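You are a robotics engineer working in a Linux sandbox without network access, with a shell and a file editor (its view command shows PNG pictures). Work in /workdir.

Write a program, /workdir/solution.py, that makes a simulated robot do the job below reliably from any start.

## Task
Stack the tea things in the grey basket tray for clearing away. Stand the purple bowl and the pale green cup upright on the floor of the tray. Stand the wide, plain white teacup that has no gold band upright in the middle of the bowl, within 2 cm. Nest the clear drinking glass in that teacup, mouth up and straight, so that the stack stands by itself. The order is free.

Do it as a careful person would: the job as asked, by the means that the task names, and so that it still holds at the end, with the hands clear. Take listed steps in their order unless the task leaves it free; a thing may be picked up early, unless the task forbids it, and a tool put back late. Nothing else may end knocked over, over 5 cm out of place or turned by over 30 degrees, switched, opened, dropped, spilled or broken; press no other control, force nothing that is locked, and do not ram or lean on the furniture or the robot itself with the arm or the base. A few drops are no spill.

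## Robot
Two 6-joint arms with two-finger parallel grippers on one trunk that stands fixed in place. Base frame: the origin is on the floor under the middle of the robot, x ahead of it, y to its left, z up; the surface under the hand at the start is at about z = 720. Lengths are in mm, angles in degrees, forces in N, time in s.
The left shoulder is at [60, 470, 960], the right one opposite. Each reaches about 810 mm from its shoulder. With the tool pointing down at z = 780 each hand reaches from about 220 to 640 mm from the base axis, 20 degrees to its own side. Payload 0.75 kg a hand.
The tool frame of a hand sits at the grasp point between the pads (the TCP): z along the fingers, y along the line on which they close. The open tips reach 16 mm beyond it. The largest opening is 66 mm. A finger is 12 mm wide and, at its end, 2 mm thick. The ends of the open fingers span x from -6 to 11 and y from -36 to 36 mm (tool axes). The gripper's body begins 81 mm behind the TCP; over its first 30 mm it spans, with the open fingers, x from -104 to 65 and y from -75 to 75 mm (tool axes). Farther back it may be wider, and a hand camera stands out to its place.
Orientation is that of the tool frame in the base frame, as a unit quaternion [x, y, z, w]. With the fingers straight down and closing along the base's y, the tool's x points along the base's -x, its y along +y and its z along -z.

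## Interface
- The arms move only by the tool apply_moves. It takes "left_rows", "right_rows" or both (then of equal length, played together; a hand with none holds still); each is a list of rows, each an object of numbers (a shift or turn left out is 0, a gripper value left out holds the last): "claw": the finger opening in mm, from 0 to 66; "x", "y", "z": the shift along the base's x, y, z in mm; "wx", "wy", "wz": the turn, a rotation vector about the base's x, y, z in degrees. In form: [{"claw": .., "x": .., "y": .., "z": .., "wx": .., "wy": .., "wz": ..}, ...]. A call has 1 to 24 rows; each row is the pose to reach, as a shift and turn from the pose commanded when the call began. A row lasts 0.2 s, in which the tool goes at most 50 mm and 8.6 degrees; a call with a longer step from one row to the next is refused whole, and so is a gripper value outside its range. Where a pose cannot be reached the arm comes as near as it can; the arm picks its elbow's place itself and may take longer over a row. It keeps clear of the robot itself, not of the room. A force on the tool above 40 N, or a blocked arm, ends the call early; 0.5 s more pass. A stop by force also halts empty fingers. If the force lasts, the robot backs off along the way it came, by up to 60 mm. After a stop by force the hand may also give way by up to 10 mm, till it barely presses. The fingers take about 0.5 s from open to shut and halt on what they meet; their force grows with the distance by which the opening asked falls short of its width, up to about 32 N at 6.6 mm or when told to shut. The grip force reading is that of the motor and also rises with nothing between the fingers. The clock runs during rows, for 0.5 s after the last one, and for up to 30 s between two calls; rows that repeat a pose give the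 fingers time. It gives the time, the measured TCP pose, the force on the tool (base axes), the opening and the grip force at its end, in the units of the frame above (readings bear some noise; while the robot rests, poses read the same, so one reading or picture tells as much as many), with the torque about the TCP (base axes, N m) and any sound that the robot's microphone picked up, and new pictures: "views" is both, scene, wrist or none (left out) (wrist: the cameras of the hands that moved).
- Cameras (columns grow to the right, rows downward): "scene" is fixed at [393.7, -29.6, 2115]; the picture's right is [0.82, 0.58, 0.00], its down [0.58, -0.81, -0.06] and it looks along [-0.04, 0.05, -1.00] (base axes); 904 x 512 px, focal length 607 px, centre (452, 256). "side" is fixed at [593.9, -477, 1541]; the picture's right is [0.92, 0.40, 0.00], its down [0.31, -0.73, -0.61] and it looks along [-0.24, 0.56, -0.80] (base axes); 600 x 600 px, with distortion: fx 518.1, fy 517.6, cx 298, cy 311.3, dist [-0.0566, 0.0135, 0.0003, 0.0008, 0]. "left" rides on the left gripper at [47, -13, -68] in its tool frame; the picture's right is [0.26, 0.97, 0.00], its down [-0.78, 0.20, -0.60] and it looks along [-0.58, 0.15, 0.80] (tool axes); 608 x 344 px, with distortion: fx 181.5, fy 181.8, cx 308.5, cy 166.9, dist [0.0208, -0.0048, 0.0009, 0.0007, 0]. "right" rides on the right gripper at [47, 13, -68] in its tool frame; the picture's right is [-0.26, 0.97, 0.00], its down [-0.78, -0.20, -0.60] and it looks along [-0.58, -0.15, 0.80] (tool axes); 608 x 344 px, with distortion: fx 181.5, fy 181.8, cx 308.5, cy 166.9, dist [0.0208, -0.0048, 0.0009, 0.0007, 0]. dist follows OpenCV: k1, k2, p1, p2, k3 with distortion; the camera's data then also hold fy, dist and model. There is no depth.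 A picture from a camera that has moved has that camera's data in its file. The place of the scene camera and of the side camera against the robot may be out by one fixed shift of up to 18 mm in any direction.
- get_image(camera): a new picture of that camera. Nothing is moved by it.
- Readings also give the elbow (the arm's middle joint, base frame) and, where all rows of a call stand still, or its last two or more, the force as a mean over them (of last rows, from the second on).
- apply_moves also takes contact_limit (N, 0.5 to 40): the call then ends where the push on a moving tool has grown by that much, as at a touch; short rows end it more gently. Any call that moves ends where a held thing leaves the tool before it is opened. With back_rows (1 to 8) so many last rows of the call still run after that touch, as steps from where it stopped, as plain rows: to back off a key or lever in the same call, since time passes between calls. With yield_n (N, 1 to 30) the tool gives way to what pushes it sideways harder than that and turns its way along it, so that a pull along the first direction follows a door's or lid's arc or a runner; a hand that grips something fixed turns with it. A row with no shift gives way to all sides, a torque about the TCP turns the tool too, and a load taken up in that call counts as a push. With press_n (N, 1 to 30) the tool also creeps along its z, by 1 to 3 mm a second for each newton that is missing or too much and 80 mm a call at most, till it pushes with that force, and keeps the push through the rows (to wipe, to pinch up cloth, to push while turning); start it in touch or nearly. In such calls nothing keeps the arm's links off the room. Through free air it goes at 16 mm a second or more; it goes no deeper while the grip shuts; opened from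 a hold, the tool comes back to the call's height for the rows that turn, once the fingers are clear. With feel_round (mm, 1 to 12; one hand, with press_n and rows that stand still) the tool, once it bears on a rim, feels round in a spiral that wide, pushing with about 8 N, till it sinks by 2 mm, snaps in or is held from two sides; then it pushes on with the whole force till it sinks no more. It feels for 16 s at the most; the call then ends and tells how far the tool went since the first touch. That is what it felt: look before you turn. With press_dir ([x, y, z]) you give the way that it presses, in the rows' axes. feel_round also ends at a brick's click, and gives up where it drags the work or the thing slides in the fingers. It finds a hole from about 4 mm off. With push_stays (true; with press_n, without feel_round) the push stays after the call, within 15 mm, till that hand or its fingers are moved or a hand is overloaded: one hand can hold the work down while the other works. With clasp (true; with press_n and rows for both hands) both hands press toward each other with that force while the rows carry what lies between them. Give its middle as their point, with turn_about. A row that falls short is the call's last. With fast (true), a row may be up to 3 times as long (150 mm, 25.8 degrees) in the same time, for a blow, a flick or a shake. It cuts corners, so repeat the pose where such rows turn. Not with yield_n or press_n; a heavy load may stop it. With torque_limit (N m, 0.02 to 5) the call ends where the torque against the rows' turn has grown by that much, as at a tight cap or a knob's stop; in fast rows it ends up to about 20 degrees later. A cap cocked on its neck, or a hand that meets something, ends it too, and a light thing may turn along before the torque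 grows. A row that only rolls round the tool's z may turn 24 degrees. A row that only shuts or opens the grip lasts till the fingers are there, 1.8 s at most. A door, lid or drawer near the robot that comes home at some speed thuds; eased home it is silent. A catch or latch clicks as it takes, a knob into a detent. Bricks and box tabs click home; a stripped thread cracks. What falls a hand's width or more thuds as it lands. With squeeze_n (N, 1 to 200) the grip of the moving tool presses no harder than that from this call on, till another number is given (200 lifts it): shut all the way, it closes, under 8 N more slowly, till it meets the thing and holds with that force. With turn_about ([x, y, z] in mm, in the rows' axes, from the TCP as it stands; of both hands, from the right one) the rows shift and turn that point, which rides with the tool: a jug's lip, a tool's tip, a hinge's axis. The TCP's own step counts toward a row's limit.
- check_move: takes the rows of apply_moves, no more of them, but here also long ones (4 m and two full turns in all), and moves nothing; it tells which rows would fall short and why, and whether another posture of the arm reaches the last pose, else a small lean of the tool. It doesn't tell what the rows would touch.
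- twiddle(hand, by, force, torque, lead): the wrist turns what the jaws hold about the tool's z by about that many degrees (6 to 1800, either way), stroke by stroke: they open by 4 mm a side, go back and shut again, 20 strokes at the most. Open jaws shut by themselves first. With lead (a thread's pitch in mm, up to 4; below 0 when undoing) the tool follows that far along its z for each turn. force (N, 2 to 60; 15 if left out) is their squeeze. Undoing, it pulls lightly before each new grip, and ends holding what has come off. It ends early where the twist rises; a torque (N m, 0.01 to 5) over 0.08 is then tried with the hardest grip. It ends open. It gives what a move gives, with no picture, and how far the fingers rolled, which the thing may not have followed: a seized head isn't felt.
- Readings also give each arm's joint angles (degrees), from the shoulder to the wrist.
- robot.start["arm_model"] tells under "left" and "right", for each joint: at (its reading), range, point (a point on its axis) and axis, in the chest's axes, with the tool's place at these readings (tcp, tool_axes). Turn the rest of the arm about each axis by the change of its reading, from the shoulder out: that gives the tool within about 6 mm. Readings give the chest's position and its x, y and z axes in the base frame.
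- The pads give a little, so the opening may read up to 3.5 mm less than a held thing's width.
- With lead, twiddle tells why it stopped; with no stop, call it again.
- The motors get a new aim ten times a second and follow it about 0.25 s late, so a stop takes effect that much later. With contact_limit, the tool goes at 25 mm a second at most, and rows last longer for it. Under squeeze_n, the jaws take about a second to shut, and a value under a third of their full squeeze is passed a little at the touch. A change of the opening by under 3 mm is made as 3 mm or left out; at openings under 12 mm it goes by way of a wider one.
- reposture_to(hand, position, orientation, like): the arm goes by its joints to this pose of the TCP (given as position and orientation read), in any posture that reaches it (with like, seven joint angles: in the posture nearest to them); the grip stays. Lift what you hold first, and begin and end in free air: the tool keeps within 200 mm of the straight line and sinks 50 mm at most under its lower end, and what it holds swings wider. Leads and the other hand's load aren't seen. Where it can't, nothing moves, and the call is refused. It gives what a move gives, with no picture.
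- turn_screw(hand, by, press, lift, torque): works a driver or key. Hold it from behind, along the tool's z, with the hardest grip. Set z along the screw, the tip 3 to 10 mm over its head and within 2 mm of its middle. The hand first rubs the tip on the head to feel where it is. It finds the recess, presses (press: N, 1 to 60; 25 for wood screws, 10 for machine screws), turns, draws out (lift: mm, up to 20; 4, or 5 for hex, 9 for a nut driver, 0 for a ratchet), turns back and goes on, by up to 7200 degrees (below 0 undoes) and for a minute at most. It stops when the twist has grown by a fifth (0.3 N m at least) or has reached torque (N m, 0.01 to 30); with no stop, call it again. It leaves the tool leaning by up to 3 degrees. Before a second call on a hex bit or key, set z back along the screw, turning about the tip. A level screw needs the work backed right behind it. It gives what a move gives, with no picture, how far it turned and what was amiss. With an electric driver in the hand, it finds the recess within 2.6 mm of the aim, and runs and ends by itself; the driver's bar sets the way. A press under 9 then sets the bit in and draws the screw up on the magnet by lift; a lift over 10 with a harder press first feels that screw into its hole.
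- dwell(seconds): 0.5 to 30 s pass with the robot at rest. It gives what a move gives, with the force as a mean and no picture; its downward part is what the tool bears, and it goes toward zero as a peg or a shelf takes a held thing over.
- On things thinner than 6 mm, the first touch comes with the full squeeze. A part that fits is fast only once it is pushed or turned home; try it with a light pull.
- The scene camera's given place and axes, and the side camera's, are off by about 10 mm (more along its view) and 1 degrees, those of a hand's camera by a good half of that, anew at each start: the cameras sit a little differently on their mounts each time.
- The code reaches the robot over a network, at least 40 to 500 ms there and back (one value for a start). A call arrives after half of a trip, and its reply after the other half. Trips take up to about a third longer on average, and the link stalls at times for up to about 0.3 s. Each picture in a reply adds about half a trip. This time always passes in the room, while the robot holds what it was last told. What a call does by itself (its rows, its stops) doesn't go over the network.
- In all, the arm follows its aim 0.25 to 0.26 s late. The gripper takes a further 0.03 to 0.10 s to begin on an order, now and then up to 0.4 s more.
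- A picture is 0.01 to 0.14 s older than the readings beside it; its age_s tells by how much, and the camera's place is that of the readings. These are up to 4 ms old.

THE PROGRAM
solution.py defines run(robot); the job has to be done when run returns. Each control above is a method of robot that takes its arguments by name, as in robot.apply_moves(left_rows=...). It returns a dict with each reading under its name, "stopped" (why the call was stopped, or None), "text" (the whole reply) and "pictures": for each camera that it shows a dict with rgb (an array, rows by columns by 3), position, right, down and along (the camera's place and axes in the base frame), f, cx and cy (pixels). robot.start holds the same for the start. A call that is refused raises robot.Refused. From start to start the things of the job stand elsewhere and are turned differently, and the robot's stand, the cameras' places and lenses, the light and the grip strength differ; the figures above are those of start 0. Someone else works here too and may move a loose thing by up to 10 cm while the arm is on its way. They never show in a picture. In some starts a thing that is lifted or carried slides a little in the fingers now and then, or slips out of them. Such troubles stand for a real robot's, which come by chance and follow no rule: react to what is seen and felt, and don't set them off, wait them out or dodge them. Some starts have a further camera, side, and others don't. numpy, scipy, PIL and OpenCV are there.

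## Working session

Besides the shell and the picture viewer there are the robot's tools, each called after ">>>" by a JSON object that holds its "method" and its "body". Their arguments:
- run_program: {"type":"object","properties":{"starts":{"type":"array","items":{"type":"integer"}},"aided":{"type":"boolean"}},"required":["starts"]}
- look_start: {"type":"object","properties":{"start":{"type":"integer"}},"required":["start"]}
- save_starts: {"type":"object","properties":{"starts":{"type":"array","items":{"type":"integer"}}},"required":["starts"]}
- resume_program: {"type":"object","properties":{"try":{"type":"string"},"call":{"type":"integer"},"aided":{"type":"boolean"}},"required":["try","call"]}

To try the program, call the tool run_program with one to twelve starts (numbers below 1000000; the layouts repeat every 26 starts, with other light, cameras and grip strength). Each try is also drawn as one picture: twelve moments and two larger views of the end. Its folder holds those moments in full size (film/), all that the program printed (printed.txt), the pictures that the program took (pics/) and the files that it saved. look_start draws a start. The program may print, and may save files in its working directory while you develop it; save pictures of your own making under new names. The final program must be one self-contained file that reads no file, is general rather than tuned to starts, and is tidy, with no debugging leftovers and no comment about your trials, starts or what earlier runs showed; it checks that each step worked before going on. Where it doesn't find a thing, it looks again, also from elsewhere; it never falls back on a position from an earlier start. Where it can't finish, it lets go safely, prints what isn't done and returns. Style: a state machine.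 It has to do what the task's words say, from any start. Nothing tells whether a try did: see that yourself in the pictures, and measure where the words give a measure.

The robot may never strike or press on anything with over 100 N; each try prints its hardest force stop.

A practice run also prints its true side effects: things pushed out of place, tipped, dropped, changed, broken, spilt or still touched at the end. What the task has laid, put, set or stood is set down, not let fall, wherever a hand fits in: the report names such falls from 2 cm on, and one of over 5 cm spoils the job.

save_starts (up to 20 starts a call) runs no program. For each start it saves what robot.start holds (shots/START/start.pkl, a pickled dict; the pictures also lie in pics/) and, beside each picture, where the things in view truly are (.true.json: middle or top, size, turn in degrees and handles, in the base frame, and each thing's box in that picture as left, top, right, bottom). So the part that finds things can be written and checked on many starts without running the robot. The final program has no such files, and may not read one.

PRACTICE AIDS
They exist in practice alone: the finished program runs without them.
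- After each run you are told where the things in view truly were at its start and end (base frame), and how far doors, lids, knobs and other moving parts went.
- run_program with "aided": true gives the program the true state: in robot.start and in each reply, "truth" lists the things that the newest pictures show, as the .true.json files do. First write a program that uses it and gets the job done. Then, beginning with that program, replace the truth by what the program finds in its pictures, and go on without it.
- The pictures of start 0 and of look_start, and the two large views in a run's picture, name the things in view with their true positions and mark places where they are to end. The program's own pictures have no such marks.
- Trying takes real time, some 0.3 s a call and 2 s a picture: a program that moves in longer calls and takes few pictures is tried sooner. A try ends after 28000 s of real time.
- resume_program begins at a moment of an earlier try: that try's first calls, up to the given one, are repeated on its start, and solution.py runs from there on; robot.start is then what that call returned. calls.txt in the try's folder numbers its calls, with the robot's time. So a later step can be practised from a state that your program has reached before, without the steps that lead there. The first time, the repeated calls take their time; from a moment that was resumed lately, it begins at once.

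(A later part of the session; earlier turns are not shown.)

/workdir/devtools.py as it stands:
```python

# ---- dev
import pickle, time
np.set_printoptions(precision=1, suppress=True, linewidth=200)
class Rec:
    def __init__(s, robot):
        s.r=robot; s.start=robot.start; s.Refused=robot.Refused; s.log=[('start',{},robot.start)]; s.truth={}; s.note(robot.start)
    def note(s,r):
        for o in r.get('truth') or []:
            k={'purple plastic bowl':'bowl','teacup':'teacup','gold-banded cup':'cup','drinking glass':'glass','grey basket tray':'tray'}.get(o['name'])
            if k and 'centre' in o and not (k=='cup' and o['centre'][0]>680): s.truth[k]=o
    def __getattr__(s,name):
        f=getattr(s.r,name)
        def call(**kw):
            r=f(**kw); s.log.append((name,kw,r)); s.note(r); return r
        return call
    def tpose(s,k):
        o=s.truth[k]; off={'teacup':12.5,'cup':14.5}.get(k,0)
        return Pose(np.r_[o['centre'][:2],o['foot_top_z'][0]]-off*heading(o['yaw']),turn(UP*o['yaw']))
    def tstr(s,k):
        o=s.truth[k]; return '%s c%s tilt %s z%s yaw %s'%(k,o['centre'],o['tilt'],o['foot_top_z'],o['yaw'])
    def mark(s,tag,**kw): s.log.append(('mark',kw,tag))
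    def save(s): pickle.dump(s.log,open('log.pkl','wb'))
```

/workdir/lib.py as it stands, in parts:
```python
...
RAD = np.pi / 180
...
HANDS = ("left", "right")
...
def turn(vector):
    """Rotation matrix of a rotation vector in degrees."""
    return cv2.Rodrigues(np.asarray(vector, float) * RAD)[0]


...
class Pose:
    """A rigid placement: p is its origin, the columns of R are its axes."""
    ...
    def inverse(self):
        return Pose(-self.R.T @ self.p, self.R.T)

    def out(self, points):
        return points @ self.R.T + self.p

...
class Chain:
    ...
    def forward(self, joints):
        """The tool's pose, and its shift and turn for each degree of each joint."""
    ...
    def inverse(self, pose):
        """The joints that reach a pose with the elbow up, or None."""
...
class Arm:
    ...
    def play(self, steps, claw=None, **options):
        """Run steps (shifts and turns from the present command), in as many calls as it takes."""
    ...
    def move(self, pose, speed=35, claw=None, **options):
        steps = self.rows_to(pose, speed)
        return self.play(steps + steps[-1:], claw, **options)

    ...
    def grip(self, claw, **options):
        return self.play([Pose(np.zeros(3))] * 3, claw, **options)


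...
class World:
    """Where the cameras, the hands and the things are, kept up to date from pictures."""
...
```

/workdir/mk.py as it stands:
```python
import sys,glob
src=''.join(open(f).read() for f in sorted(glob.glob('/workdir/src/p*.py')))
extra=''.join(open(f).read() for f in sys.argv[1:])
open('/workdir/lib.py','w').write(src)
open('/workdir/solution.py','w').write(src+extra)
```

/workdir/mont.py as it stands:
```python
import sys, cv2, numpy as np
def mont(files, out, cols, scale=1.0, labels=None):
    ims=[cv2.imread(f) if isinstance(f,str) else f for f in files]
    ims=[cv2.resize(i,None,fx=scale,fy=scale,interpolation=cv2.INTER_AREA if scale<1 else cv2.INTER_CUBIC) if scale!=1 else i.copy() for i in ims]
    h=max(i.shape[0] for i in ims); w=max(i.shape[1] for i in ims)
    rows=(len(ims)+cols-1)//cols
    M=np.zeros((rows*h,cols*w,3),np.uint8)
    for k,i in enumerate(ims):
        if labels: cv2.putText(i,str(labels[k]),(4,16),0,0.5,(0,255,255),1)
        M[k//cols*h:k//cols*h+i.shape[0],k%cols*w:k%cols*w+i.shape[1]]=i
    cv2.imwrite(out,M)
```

```bash
cd /workdir; cat runs/005_start1/printed.txt | cut -c1-220 | head -50
```

```text
right {'tray': (108, 1.0), 'bowl': (0, 0.0), 'teacup': (62, 0.94), 'cup': (47, 0.96)} [-0.1  0.1  0.  -0.3  0.4 -1.2] [-1.9  1.2 -0.3  0.   0.  -0. ]
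right {'tray': (85, 1.0), 'bowl': (0, 0.0), 'teacup': (0, 0.0), 'cup': (39, 0.97)} [-0.1  0.2 -0.5 -0.2  0.7 -1.2] [-1.   1.1  1.5  0.3  0.  -0. ]
right {'tray': (62, 1.0), 'bowl': (0, 0.0), 'teacup': (0, 0.0), 'cup': (40, 0.9)} [-0.1  0.3 -0.7 -0.2  0.8 -1.2] [-0.6  0.8  1.7  0.2 -0.  -0. ]
right {'tray': (64, 1.0), 'bowl': (0, 0.0), 'teacup': (0, 0.0), 'cup': (17, 0.94)} [-0.1  0.3 -0.8 -0.2  1.  -1.2] [-1.3  0.8  2.   0.2 -0.1 -0. ]
glass {'tray': (44, 1.0), 'bowl': (0, 0.0), 'teacup': (0, 0.0), 'cup': (2, 1.0)}
glass {'tray': (37, 1.0), 'bowl': (0, 0.0), 'teacup': (0, 0.0), 'cup': (0, 0.0)}
 at [-0.2  0.3  0.4] {'tray': (20, 1.0), 'bowl': (0, 0.0), 'teacup': (0, 0.0), 'cup': (0, 0.0)} [-0.1  0.4  0.4] glass c[320.0, -240.0, 774.0] tilt 0 z[720.0, 828.0] yaw -90.0
 shut 3.8 33.3 [ 1.9 -0.9  6.9] glass c[316.0, -239.0, 774.0] tilt 1 z[720.0, 829.0] yaw -83.0
 lift None 3.8 [-8.1 -5.9 15.7] [  0.3  -0.9 -13. ] glass c[308.0, -248.0, 788.0] tilt 2 z[732.0, 844.0] yaw -83.0
 high None 3.8 [ 2.4  2.6 98.4] [  0.3  -0.3 -13.1] glass c[320.0, -238.0, 871.0] tilt 1 z[816.0, 926.0] yaw -83.0
 down 30 None [ 4.8  3.  45.1] [1.5 2.2 5. ]
 down 10 None [ 0.5 -0.6 10. ] [3.5 0.8 5.9]
 down 5 None [-0.6 -0.   4.6] [1.  0.3 4.9]
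 down 0 None [0.  0.1 1.1] [-0.4 -1.3  9.3]
 down -4 None [2.7 0.3 0.4] [ 3.4 -2.1 24.4]
 down -8 None [ 2.6  0.3 -0.3] [-4.2 -7.7 37.7]
glass c[319.0, -239.0, 774.0] tilt 0 z[720.0, 828.0] yaw -83.0
 released glass c[318.0, -239.0, 774.0] tilt 0 z[720.0, 828.0] yaw -83.0
cup {'tray': (62, 0.85), 'bowl': (0, 0.0), 'teacup': (18, 0.78), 'cup': (54, 0.91)}
cup {'tray': (40, 0.78), 'bowl': (0, 0.0), 'teacup': (16, 0.94), 'cup': (71, 0.94)}
 at [-0.2 -0.1 -0.2] {'tray': (14, 1.0), 'bowl': (0, 0.0), 'teacup': (0, 0.0), 'cup': (93, 0.88)} [-0.1 -0.2  0.4] cup c[435.0, -254.0, 755.0] tilt 0 z[720.0, 790.0] yaw -90.0
 shut 3.4 33.2 [4.8 3.2 8.3] cup c[435.0, -254.0, 755.0] tilt 0 z[720.0, 790.0] yaw -88.0
 lift None 3.0 [-8.  -4.5  7.5] [ 9.8  5.1 -8.4] cup c[428.0, -260.0, 762.0] tilt 1 z[726.0, 799.0] yaw -87.0
 high None 3.0 [ 3.   2.8 97. ] [-1.4 -1.3 -9.6] cup c[440.0, -253.0, 850.0] tilt 2 z[814.0, 887.0] yaw -87.0
 down 30 None [ 4.4  2.7 53.9] [3.8 2.4 4.9]
 down 10 None [-1.  -0.7  8.9] [-2.3 -1.   3. ]
 down 5 None [-2.  -1.2  4.1] [-7.  -4.1  4. ]
 down 0 None [-1.5 -1.   1.3] [-13.2  -7.4   6.6]
 down -4 None [ 2.1 -0.2 -0.4] [-8.9 -6.7 12. ]
 down -8 None [ 4.2  1.  -0.8] [-5.8 -5.2 19.4]
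cup c[439.0, -254.0, 756.0] tilt 2 z[719.0, 792.0] yaw -87.0
 released cup c[439.0, -255.0, 755.0] tilt 0 z[720.0, 790.0] yaw -87.0
left {'tray': (107, 1.0), 'bowl': (61, 1.0), 'teacup': (18, 1.0), 'cup': (34, 0.94)} [-0.2 -0.1 -0.2  0.5  1.1 -1.1] [-2.6 -1.8 -1.2 -0.1  0.1  0. ]
left {'tray': (81, 1.0), 'bowl': (0, 0.0), 'teacup': (41, 0.88), 'cup': (0, 0.0)} [-0.3 -0.  -0.1  0.3  0.8 -1.1] [-0.6 -2.2 -1.5 -0.   0.1  0. ]
left {'tray': (79, 1.0), 'bowl': (10, 1.0), 'teacup': (4, 1.0), 'cup': (0, 0.0)} [-0.3 -0.  -0.   0.3  0.7 -1.2] [ 0.3 -2.4 -2.  -0.   0.2  0. ]
left {'tray': (89, 1.0), 'bowl': (5, 1.0), 'teacup': (0, 0.0), 'cup': (0, 0.0)} [-0.3 -0.  -0.1  0.3  0.7 -1.2] [ 0.7 -2.4 -2.   0.   0.1  0. ]
bowl {'tray': (0, 0.0), 'bowl': (103, 1.0), 'teacup': (57, 1.0), 'cup': (0, 0.0)}
bowl {'tray': (0, 0.0), 'bowl': (103, 1.0), 'teacup': (65, 0.92), 'cup': (0, 0.0)}
 at [ 0.2 -0.5  0. ] {'tray': (0, 0.0), 'bowl': (85, 1.0), 'teacup': (38, 0.92), 'cup': (0, 0.0)} [ 0.6  0.1 -0.2] bowl c[329.0, 299.0, 760.0] tilt 0 z[720.0, 801.0] yaw 62.0
 shut 3.4 32.8 [ 5.6 -4.2 10. ] bowl c[333.0, 298.0, 760.0] tilt 0 z[720.0, 801.0] yaw 61.0
 lift None 2.7 [-7.9  4.6 10.1] [ -1.    0.4 -10. ] bowl c[327.0, 304.0, 770.0] tilt 1 z[728.0, 812.0] yaw 60.0
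 high None 2.7 [ 4.1 -2.  98.8] [ -0.8  -0.8 -10.8] bowl c[340.0, 296.0, 855.0] tilt 3 z[809.0, 901.0] yaw 60.0
 down 30 None [ 5.  -2.8 51.1] [ 2.4 -1.4  5.9]
 down 10 None [-0.8 -0.   9.7] [ 3.4 -1.5  5.2]
 down 5 None [-2.5  1.   4.8] [-6.9  4.6  7.9]
 down 0 None [0.1 0.2 0.8] [-2.5  1.3  8.9]
 down -4 None [ 2.  -0.5 -1. ] [ 4.8 -2.8 14.5]
 down -8 None [ 3.2 -1.2 -1.5] [ 5.5 -2.5 23.7]
bowl c[337.0, 298.0, 761.0] tilt 1 z[719.0, 802.0] yaw 60.0
 released bowl c[337.0, 298.0, 760.0] tilt 0 z[720.0, 801.0] yaw 60.0
```

```bash
cd /workdir; cat > t5.py <<'E'
import pickle,sys
from lib import *
np.set_printoptions(precision=2,suppress=True,linewidth=220)
L=pickle.load(open(sys.argv[1]+'/log.pkl','rb'))
st=L[0][2]
class R: start=st
w=World(R)
h=sys.argv[2]; ch=w.arms[h].chain
q=np.array(st[h+'_joint angles'])[ch.used]; cmd=ch.forward(q)[0]; qc=q.copy()
n=0
for name,kw,r in L[1:]:
    if name=='mark':
        if r!='belief': print('--',r)
        continue
    if name=='apply_moves' and h+'_rows' in kw:
        row=kw[h+'_rows'][-1]
        cmd=Pose(cmd.p+[row[k] for k in 'xyz'],turn([row[k] for k in ('wx','wy','wz')])@cmd.R)
        qn=np.array(r[h+'_joint angles'])[ch.used]; qcn=ch.inverse(cmd)
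        if qcn is None: qcn=qn*np.nan
        print('q',qn[:5].round(0),'dq',(qn-q).round(1),'cmd-q',qcn-qn, round(r[h+'_grip_width']))
        q=qn; qc=qcn
E
python3 t5.py runs/005_start1 left | grep -v "^--" | cut -c1-170 | head -60
python3 - <<'E'
import pickle,cv2,numpy as np
from mont import mont
L=pickle.load(open('runs/005_start1/log.pkl','rb'))
ims=[];lab=[]
for i,(n,kw,r) in enumerate(L):
    if n=='mark' and r.split()[0] in('hover','at','high'):
        p=list(L[i+1][2]['pictures'].values())[0]['rgb'][:270,:,::-1]; ims.append(((p/255.)**.7*255).astype(np.uint8)); lab.append(r)
mont(ims,'v/a.png',3,labels=lab)
E
```

```text
q [  5. -27. 120.   0.  89.] dq [-34.1 -27.8  32.6   0.5  -4.4 -34. ] cmd-q [ 0.54 -0.59  0.81 -0.31 -1.02  0.58] 66
q [48. 45. 41. -0. 95.] dq [ 43.2  72.1 -79.   -0.7   6.2  43.3] cmd-q [ 0.06  1.41 -2.79 -0.03  1.56 -0.11] 66
q [43. 43. 62. 24. 78.] dq [ -4.7  -1.9  21.6  24.4 -16.3  35.7] cmd-q [-0.32 -1.78 -0.38  0.99  0.01 -0.34] 45
q [44. 34. 81. 31. 56.] dq [  0.8  -9.3  18.5   6.8 -22.1  16.1] cmd-q [-0.35 -1.94  0.14  1.9  -0.39 -1.37] 25
q [44. 33. 81. 33. 56.] dq [-0.1 -0.1  0.2  2.  -0.1 -1.1] cmd-q [-0.56 -1.7   0.06  1.89  0.06 -1.83] 8
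q [44. 31. 78. 31. 61.] dq [ 0.  -2.4 -2.6 -1.5  4.9  3.3] cmd-q [-0.56 -1.91 -0.63  1.44  0.05 -1.29] 8
q [32. 22. 85.  2. 87.] dq [-12.4  -8.5   6.4 -29.6  25.4 -11. ] cmd-q [-0.59 -1.68  0.2   0.5  -0.06 -0.79] 40
q [32. 29. 91.  0. 72.] dq [  0.1   6.6   6.5  -1.6 -14.4   0.9] cmd-q [-0.29  0.86 -0.2   0.54 -0.38 -0.33] 40
q [32. 32. 91.  0. 72.] dq [ 0.2  2.7  0.  -0.2 -0.4  0.4] cmd-q [-0.21  1.15 -1.5   0.79  0.16 -0.13] 40
q [32. 32. 90.  0. 72.] dq [ 0.2  0.6 -1.6  0.   0.5  0.6] cmd-q [-0.33  0.82 -1.13  1.04  0.17 -0.52] 40
q [32. 35. 94.  1. 65.] dq [ 0.   2.5  4.3  0.6 -7.1 -0.5] cmd-q [-0.5   1.04 -0.58  0.89 -0.21 -0.67] 40
q [32. 35. 95.  1. 65.] dq [-0.2  0.2  0.6  0.  -0.6 -0.1] cmd-q [-0.46  1.1  -0.64  0.68 -0.03 -0.57] 40
q [32. 35. 95.  0. 65.] dq [ 0.   0.   0.1 -0.1  0.   0.4] cmd-q [-0.46  1.1  -0.74  0.78 -0.03 -0.97] 3
q [32. 34. 95.  0. 68.] dq [ 0.1 -1.  -0.1 -0.1  3.7 -0.3] cmd-q [-0.48 -1.36 -1.36  0.75  0.48 -0.82] 3
q [32. 26. 89.  0. 80.] dq [-0.1 -8.2 -5.8  0.  11.6  0. ] cmd-q [-0.4  -1.66 -0.9   0.66  0.11 -0.45] 3
q [32. 29. 94.  0. 69.] dq [  0.1   2.7   5.2  -0.1 -10.8   0.1] cmd-q [-0.39  0.87 -0.22  0.74 -0.38 -0.54] 3
q [32. 34. 95.  0. 66.] dq [ 0.1  5.1  0.8  0.  -3.4  0.1] cmd-q [-0.48  1.13 -0.77  0.8   0.14 -0.64] 3
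q [32. 34. 95.  0. 66.] dq [0.  0.7 0.  0.  0.  0. ] cmd-q [-0.57  1.22 -1.11  0.86 -0.09 -0.72] 3
q [32. 35. 94.  0. 65.] dq [-0.1  0.8 -0.6  0.  -0.3  0. ] cmd-q [-0.56  1.11 -0.78  0.93 -0.69 -0.82] 3
q [32. 35. 94.  0. 64.] dq [-0.1  0.1  0.1  0.1 -0.9  0. ] cmd-q [-0.45  1.38 -0.5   0.91 -0.92 -0.94] 3
q [32. 35. 94.  0. 64.] dq [ 0.  -0.1  0.2  0.  -0.7 -0.1] cmd-q [-0.35  2.25 -0.41  0.88 -0.95 -0.95] 4
q [32. 35. 94.  0. 64.] dq [ 0.   0.   0.   0.   0.3 -0.1] cmd-q [-0.35  2.25 -0.41  0.88 -1.25 -0.85] 40
q [32. 34. 90.  0. 73.] dq [ 0.  -0.8 -4.7  0.   8.7  0. ] cmd-q [-0.32 -1.24 -1.39  0.77  0.66 -0.56] 40
q [32. 26. 82.  0. 89.] dq [ 0.  -8.1 -8.2  0.  16.5  0.1] cmd-q [-0.32 -1.46 -1.08  0.71  0.36 -0.29] 40
q [20. 29. 72.  7. 77.] dq [-12.    2.7  -9.4   6.8 -12.5 -73.4] cmd-q [-0.03  0.85 -1.3  -0.11  0.42  0.01] 30
q [20. 36. 82.  6. 59.] dq [  0.1   7.2   9.9  -1.5 -17.6  -1. ] cmd-q [ 0.16  0.96 -0.99 -0.47  0.25  0.23] 30
q [20. 36. 82.  6. 59.] dq [ 0.1  0.1  0.4  0.  -0.6  0. ] cmd-q [ 0.26  1.08 -1.16 -0.81  0.66  0.44] 30
q [21. 30. 99.  5. 51.] dq [ 0.8 -6.5 16.2 -0.3 -7.2 -0.1] cmd-q [ 0.13 -1.3  -0.7  -0.45  0.4   0.57] 30
q [21. 27. 99.  6. 51.] dq [ 0.  -2.4  0.3  0.1 -0.1  0.4] cmd-q [-0.02 -1.15 -0.86 -0.17  0.44  0.21] 30
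q [ 21.  30. 100.   7.  45.] dq [ 0.2  3.   1.1  1.2 -6.3 -1.2] cmd-q [ 0.08  1.25 -0.97 -0.45  0.36  0.58] 30
q [ 21.  33. 100.   6.  45.] dq [ 0.1  2.8  0.1 -0.3 -0.1  0.4] cmd-q [ 0.1   1.08 -1.6  -0.43  0.57  0.54] 30
q [ 21.  33. 100.   7.  45.] dq [-0.1  0.  -0.2  0.4  0.  -0.3] cmd-q [ 0.2   1.08 -1.4  -0.83  0.57  0.84] 3
q [21. 32. 99.  6. 49.] dq [ 0.2 -1.2 -0.8 -1.   4.3  1.1] cmd-q [ 0.19 -1.62 -1.37 -0.56  0.36  0.59] 3
q [21. 23. 95.  5. 60.] dq [ 0.1 -9.3 -4.2 -0.7 10.5  1.2] cmd-q [ 0.09 -1.75 -1.26 -0.3   0.43  0.46] 3
q [ 21.  25. 101.   6.  49.] dq [  0.    2.3   5.8   1.  -11.   -1. ] cmd-q [-0.14  1.03 -0.92 -0.01  0.31  0.1 ] 3
q [ 21.  31. 101.   7.  46.] dq [-0.3  5.7  0.1  0.8 -2.8 -1.1] cmd-q [-0.08  1.1  -1.13 -0.17  0.45  0.31] 3
q [ 21.  31. 101.   7.  45.] dq [ 0.   0.6  0.   0.1 -0.7  0. ] cmd-q [-0.02  1.18 -1.16 -0.35  0.53  0.4 ] 3
q [ 21.  32. 101.   7.  44.] dq [ 0.   0.8  0.1  0.1 -0.8 -0.3] cmd-q [ 0.04  1.1  -1.25 -0.55  0.72  0.67] 3
q [ 21.  32. 101.   7.  44.] dq [ 0.   0.4  0.  -0.2 -0.3  0.6] cmd-q [ 0.1   1.14 -1.28 -0.48  0.66  0.25] 3
q [ 21.  33. 101.   7.  44.] dq [ 0.   0.1  0.  -0.2 -0.2  0. ] cmd-q [ 0.16  1.59 -1.29 -0.15  0.25 -0.26] 3
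q [ 21.  33. 101.   7.  44.] dq [-0.1  0.   0.   0.   0.1  0. ] cmd-q [ 0.26  1.59 -1.29 -0.15  0.15 -0.26] 30
q [ 21.  28. 100.   6.  52.] dq [-0.2 -4.9 -0.7 -0.5  7.9 -0.5] cmd-q [ 0.06 -1.18 -1.58 -0.5   0.82  0.4 ] 30
q [21. 17. 88.  5. 74.] dq [  0.  -10.4 -12.2  -1.1  22.6   2.5] cmd-q [ 0.05 -1.41 -1.16 -0.37  0.53  0.14] 30
q [  5. -29. 118.   1.  89.] dq [-16.  -46.5  29.8  -4.1  14.2 -14.2] cmd-q [ 0.53 -0.51  0.8  -0.75 -0.38  0.35] 30
```

View /workdir/v/a.png

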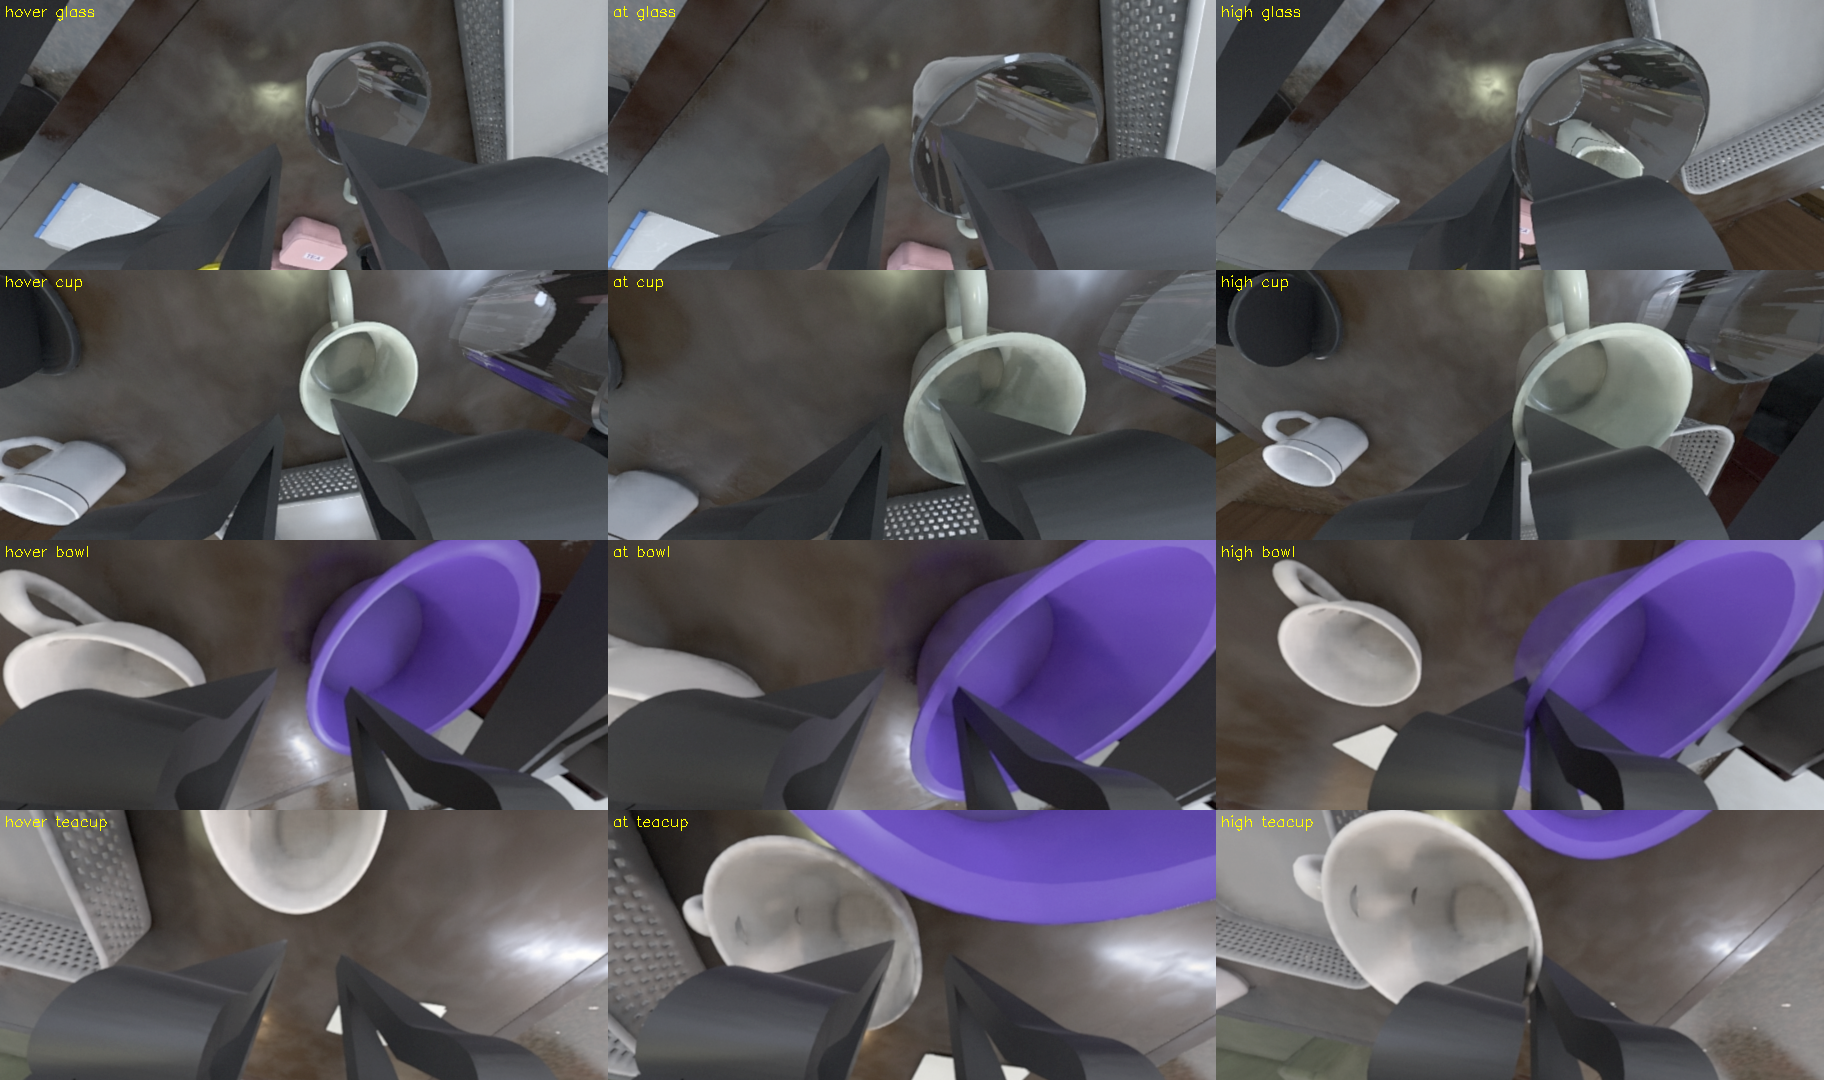

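```bash
cd /workdir; cat > t6.py <<'E'
import pickle,sys,glob
from lib import *
import cv2
np.set_printoptions(precision=2,suppress=True,linewidth=220)
def tau(ch,r,h):
    q=np.array(r[h+'_joint angles'])[ch.used]; J=ch.forward(q)[1]
    return q,(J[:3].T/RAD/1000)@r[h+'_wrist_force']+J[3:].T@r[h+'_ft_torque']
L=pickle.load(open('runs/005_start1/log.pkl','rb')); st=L[0][2]
class R: start=st
w=World(R); img=np.full((600,1800,3),255,np.uint8)
for hi,h in enumerate(HANDS):
    ch=w.arms[h].chain; q=np.array(st[h+'_joint angles'])[ch.used]; cmd=ch.forward(q)[0]; D=[]
    for name,kw,r in L[1:]:
        if name=='apply_moves' and h+'_rows' in kw:
            row=kw[h+'_rows'][-1]; cmd=Pose(cmd.p+[row[k] for k in 'xyz'],turn([row[k] for k in ('wx','wy','wz')])@cmd.R)
            qn,t=tau(ch,r,h); D.append(np.r_[ch.inverse(cmd)-qn,t,qn-q,qn]); q=qn
    D=np.array(D)
    for j in range(6):
        a=np.polyfit(D[:,6+j],D[:,j],1); print(h,j,'slack per Nm',a,'res',np.std(D[:,j]-np.polyval(a,D[:,6+j])).round(2))
        for d in D:
            cv2.circle(img,(int(j*300+150+np.clip(np.sign(d[12+j])*np.sqrt(abs(d[12+j]))*30,-140,140)),int(hi*300+150-d[j]*60)),2,(0,0,0),-1)
        cv2.rectangle(img,(j*300,hi*300),(j*300+300,hi*300+300),(0,0,255)); cv2.line(img,(j*300,hi*300+150),(j*300+300,hi*300+150),(255,200,200)); cv2.line(img,(j*300+150,hi*300),(j*300+150,hi*300+300),(255,200,200))
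cv2.imwrite('v/a.png',img)
for run in sorted(glob.glob('runs/003*')):
    L=pickle.load(open(run+'/log.pkl','rb')); R.start=L[0][2]; w=World(R)
    for h in HANDS:
        ch=w.arms[h].chain; D=[]; q=None
        for tag,hh,r in L:
            if hh==h:
                qn,t=tau(ch,r,h)
                if q is not None: D.append(np.r_[qn-q,t])
                q=qn
        D=np.array(D); print(run[-6:],h[0],'fric',np.array([(np.median(D[D[:,j]<-2,6+j])-np.median(D[D[:,j]>2,6+j]))/2 for j in range(6)]),'mid',np.array([(np.median(D[D[:,j]<-2,6+j])+np.median(D[D[:,j]>2,6+j]))/2 for j in range(6)]))
E
python3 t6.py
```

```text
left 0 slack per Nm [ 0.11 -0.13] res 0.3
left 1 slack per Nm [-0.29  0.14] res 1.0
left 2 slack per Nm [-0.14 -0.91] res 0.45
left 3 slack per Nm [-0.53  0.28] res 0.71
left 4 slack per Nm [0.05 0.13] res 0.53
left 5 slack per Nm [-1.   -0.22] res 0.63
right 0 slack per Nm [0.19 0.29] res 0.32
right 1 slack per Nm [-0.34  0.36] res 1.16
right 2 slack per Nm [-0.07  0.3 ] res 0.79
right 3 slack per Nm [-1.01 -0.42] res 1.08
right 4 slack per Nm [-0.13 -1.39] res 1.08
right 5 slack per Nm [5.53 0.32] res 1.05
start0 l fric [ 0.53 -0.97  5.56  0.06 -3.34  0.03] mid [-0.22  0.74  0.46  0.12  0.45 -0.  ]
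start0 r fric [ 0.31 -0.47  4.5  -0.07 -2.5   0.02] mid [ 0.01  0.64  0.11  0.   -0.15 -0.  ]
start3 l fric [ 0.23 -1.33  5.68 -0.05 -3.31  0.04] mid [ 0.07  1.09  0.7  -0.1   0.16  0.  ]
start3 r fric [ 0.25 -0.69  5.13  0.06 -2.64  0.01] mid [ 0.04  0.56  0.47  0.05  0.2  -0.  ]
start4 l fric [ 0.39 -0.93  4.77  0.08 -2.36  0.01] mid [-0.11  0.82  0.46 -0.03 -0.21 -0.  ]
start4 r fric [ 0.27 -0.36  4.09 -0.07 -2.19  0.01] mid [ 0.17  0.42 -0.02 -0.12  0.01  0.01]
start5 l fric [ 0.17 -1.    5.36 -0.05 -2.73  0.01] mid [ 0.17  0.56  0.32  0.   -0.07  0.  ]
start5 r fric [ 0.23 -0.49  4.52 -0.05 -2.48  0.02] mid [-0.04  0.62  0.17 -0.   -0.14  0.01]
start7 l fric [ 0.42 -0.89  5.21  0.09 -3.26  0.03] mid [-0.05  0.51  0.15  0.02  0.09 -0.  ]
start7 r fric [ 0.31 -0.86  5.15  0.12 -2.92  0.01] mid [-0.09  0.56  0.44 -0.08  0.16 -0.01]
```

View /workdir/v/a.png

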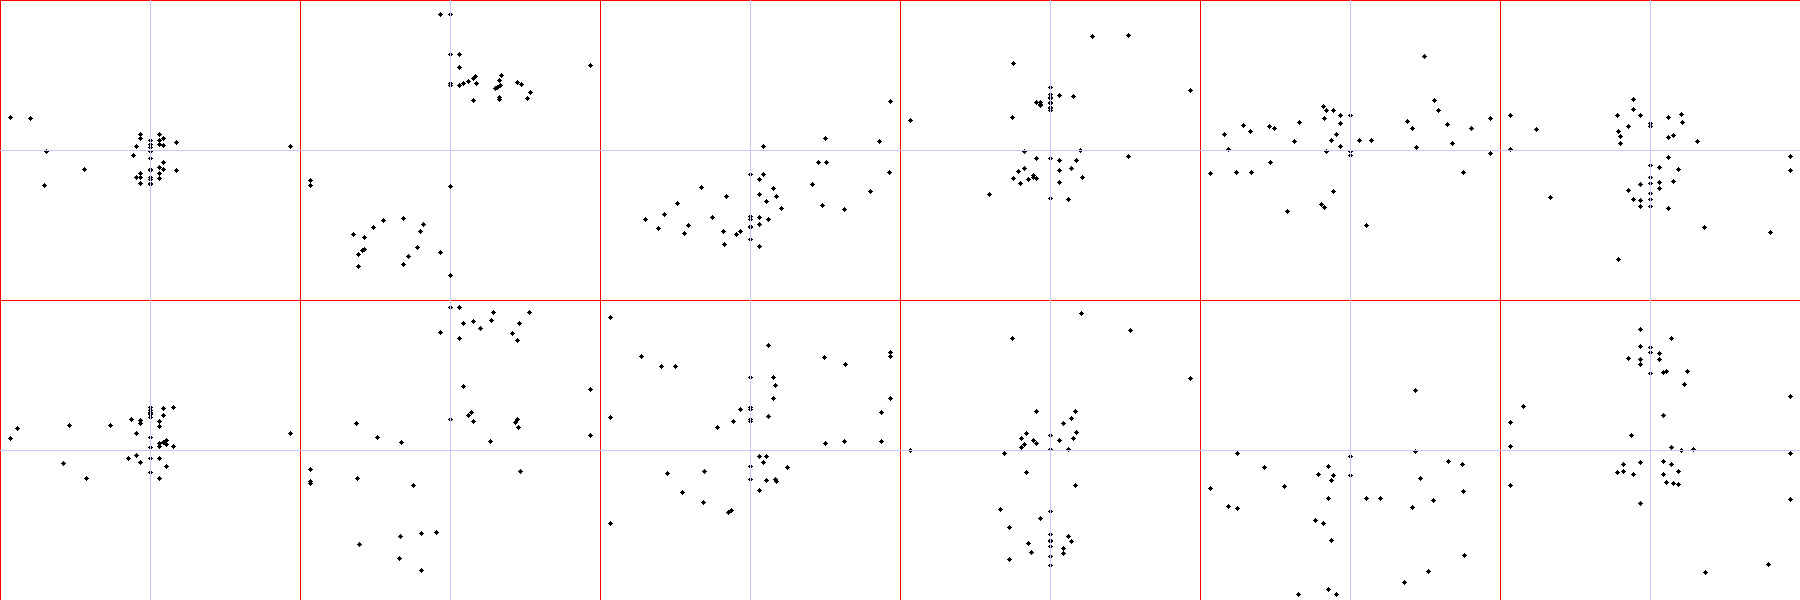

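```bash
cd /workdir; cat > e2.py <<'E'
DOWN=np.diag([-1.,1,-1])
def run(robot):
    robot=Rec(robot); w=World(robot); out=[]
    for h,p in (('left',[400,80,900]),('right',[330,-230,900])):
        a=w.arms[h]; a.move(Pose(p,DOWN)); a.grip(66)
        def rd(): return a.chain.inverse(Pose(w.reply[h+'_position'],Rotation.from_quat(w.reply[h+'_orientation']).as_matrix()))
        q0=rd(); c=np.zeros(6); D=[]
        for d in [.4]*10+[-.4]*16+[.4]*10+[0]*2+[-3,0,0,3,0,0]:
            A=a.chain.forward(q0+c)[0]; c=c+d; B=a.chain.forward(q0+c)[0]
            s=Pose(B.p-A.p,B.R@A.R.T); a.play([s,s]); D.append(np.r_[c[0],rd()-q0])
        out.append(np.array(D))
        a.move(Pose([270,450 if h=='left' else -450,1040],DOWN))
    pickle.dump(out,open('hys.pkl','wb'))
E
python3 mk.py devtools.py e2.py
```

```text
(no output)
```

>>> {"method": "run_program", "body": {"starts": [1,2]}}

```text
start 1: the program crashed; ended at 43 s after 41 calls; force stops 0; side effects: none; picture: runs/006_start1/film.png
truly, at the start (base frame, mm): purple plastic bowl middle [329.0, 299.0, 760.0], turned 62.0 degrees; grey basket tray top [440.0, 0.0, 723.0], turned -90.0 degrees; gold-banded cup middle [435.0, -254.0, 755.0], turned -90.0 degrees; teacup middle [520.0, 228.0, 751.0], turned -90.0 degrees; purple tub top [329.0, 299.0, 724.0], turned 62.0 degrees; drinking glass middle [320.0, -240.0, 774.0], turned -90.0 degrees; teacup top [520.0, 240.0, 727.0], turned -90.0 degrees; grey basket tray middle [440.0, 0.0, 754.0], turned -90.0 degrees; small paper scrap middle [654.0, -23.0, 721.0], its own corners [[649.0, -12.0, 721.0], [649.0, -34.0, 721.0], [659.0, -34.0, 721.0], [659.0, -12.0, 720.0]], 100% lying open; pink tea box lid middle [520.0, -405.0, 765.0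], turned 25.0 degrees; pink tea box middle [520.0, -405.0, 743.0], turned 25.0 degrees
truly, at the end (base frame, mm): purple plastic bowl middle [329.0, 299.0, 760.0], turned 62.0 degrees; grey basket tray top [440.0, 0.0, 723.0], turned -90.0 degrees; gold-banded cup middle [435.0, -254.0, 755.0], turned -90.0 degrees; teacup middle [520.0, 228.0, 751.0], turned -90.0 degrees; purple tub top [329.0, 299.0, 724.0], turned 62.0 degrees; drinking glass middle [320.0, -240.0, 774.0], turned -90.0 degrees; teacup top [520.0, 240.0, 727.0], turned -90.0 degrees; grey basket tray middle [440.0, 0.0, 754.0], turned -90.0 degrees; small paper scrap middle [654.0, -23.0, 721.0], its own corners [[649.0, -12.0, 721.0], [649.0, -34.0, 721.0], [659.0, -34.0, 721.0], [659.0, -12.0, 720.0]], 100% lying open; pink tea box lid middle [520.0, -405.0, 765.0], turned 25.0 degrees; pink tea box middle [520.0, -405.0, 743.0], turned 25.0 degrees; paper napkin middle [627.0, 404.0, 725.0], its own corners [[582.0, 457.0, 724.0], [599.0, 340.0, 725.0], [672.0, 350.0, 725.0], [656.0, 467.0, 725.0]], 100% lying open; paper napkin middle [636.0, 399.0, 724.0], its own corners [[599.0, 458.0, 724.0], [599.0, 340.0, 724.0], [673.0, 340.0, 724.0], [673.0, 458.0, 724.0]], 100% lying open; paper napkin middle [630.0, 407.0, 724.0], its own corners [[587.0, 462.0, 724.0], [599.0, 344.0, 724.0], [673.0, 352.0, 724.0], [660.0, 469.0, 724.0]], 100% lying open
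Traceback (most recent call last):
  File "solution.py", line 606, in run
    s=Pose(B.p-A.p,B.R@A.R.T); a.play([s,s]); D.append(np.r_[c[0],rd()-q0])
                               ~~~~~~^^^^^^^
  File "solution.py", line 493, in play
    self.world.reply = self.world.robot.apply_moves(**{self.name + "_rows": rows}, **options)
                       ~~~~~~~~~~~~~~~~~~~~~~~~~~~~^^^^^^^^^^^^^^^^^^^^^^^^^^^^^^^^^^^^^^^^^^
  File "solution.py", line 588, in call
    r=f(**kw); s.log.append((name,kw,r)); s.note(r); return r
Refused: row 1 steps farther than a row can; nothing moved

start 2: the program crashed; ended at 41 s after 41 calls; force stops 0; side effects: none; picture: runs/006_start2/film.png
truly, at the start (base frame, mm): purple plastic bowl middle [325.0, 306.0, 760.0], turned -28.0 degrees; grey basket tray top [440.0, 0.0, 723.0], turned -90.0 degrees; gold-banded cup middle [435.0, -254.0, 755.0], turned -90.0 degrees; teacup middle [520.0, 228.0, 751.0], turned -90.0 degrees; purple tub top [325.0, 306.0, 724.0], turned -28.0 degrees; drinking glass middle [320.0, -240.0, 774.0], turned -90.0 degrees; teacup top [520.0, 240.0, 727.0], turned -90.0 degrees; grey basket tray middle [440.0, 0.0, 754.0], turned -90.0 degrees; small paper scrap middle [654.0, -23.0, 721.0], its own corners [[649.0, -12.0, 721.0], [649.0, -34.0, 721.0], [659.0, -34.0, 721.0], [659.0, -12.0, 720.0]], 100% lying open; pink tea box lid middle [520.0, -405.0, 765.0], turned 25.0 degrees
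truly, at the end (base frame, mm): purple plastic bowl middle [325.0, 306.0, 760.0], turned -28.0 degrees; grey basket tray top [440.0, 0.0, 723.0], turned -90.0 degrees; gold-banded cup middle [435.0, -254.0, 755.0], turned -90.0 degrees; teacup middle [520.0, 228.0, 751.0], turned -90.0 degrees; purple tub top [325.0, 306.0, 724.0], turned -28.0 degrees; drinking glass middle [320.0, -240.0, 774.0], turned -90.0 degrees; teacup top [520.0, 240.0, 727.0], turned -90.0 degrees; grey basket tray middle [440.0, 0.0, 754.0], turned -90.0 degrees; small paper scrap middle [654.0, -23.0, 721.0], its own corners [[649.0, -12.0, 721.0], [649.0, -34.0, 721.0], [659.0, -34.0, 721.0], [659.0, -12.0, 720.0]], 100% lying open; paper napkin middle [627.0, 403.0, 725.0], its own corners [[582.0, 457.0, 724.0], [599.0, 340.0, 725.0], [672.0, 350.0, 725.0], [656.0, 467.0, 725.0]], 100% lying open; paper napkin middle [636.0, 399.0, 724.0], its own corners [[600.0, 458.0, 724.0], [599.0, 340.0, 724.0], [673.0, 340.0, 724.0], [674.0, 458.0, 724.0]], 100% lying open; paper napkin middle [630.0, 407.0, 724.0], its own corners [[587.0, 461.0, 724.0], [599.0, 344.0, 724.0], [673.0, 352.0, 724.0], [661.0, 469.0, 724.0]], 100% lying open; pink tea box lid middle [520.0, -405.0, 765.0], turned 25.0 degrees
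Traceback (most recent call last):
  File "solution.py", line 606, in run
    s=Pose(B.p-A.p,B.R@A.R.T); a.play([s,s]); D.append(np.r_[c[0],rd()-q0])
                               ~~~~~~^^^^^^^
  File "solution.py", line 493, in play
    self.world.reply = self.world.robot.apply_moves(**{self.name + "_rows": rows}, **options)
                       ~~~~~~~~~~~~~~~~~~~~~~~~~~~~^^^^^^^^^^^^^^^^^^^^^^^^^^^^^^^^^^^^^^^^^^
  File "solution.py", line 588, in call
    r=f(**kw); s.log.append((name,kw,r)); s.note(r); return r
Refused: row 1 steps farther than a row can; nothing moved
```

```bash
cd /workdir; python3 - <<'E'
import pickle,cv2,numpy as np,glob
img=np.full((1000,1500,3),255,np.uint8); r=0
for f in sorted(glob.glob('runs/006*/hys.pkl')):
  for D in pickle.load(open(f,'rb')):
    for j in range(6):
        o=np.array([j*250+100,r*250+125]); P=(np.c_[D[:,0]*30,-(D[:,0]-D[:,1+j])*45]+o).astype(np.int32)
        for g in (-2,-1,0,1,2): cv2.line(img,(j*250,int(o[1]+g*45)),(j*250+250,int(o[1]+g*45)),(255,210,210))
        cv2.polylines(img,[P[:38]],False,(0,0,0)); cv2.polylines(img,[P[37:]],False,(0,0,255))
        for p in P: cv2.circle(img,tuple(map(int,p)),2,(0,0,0),-1)
        cv2.rectangle(img,(j*250,r*250),(j*250+250,r*250+250),(0,150,0))
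    r+=1
cv2.imwrite('v/a.png',img)
E
```

```text
(no output)
```

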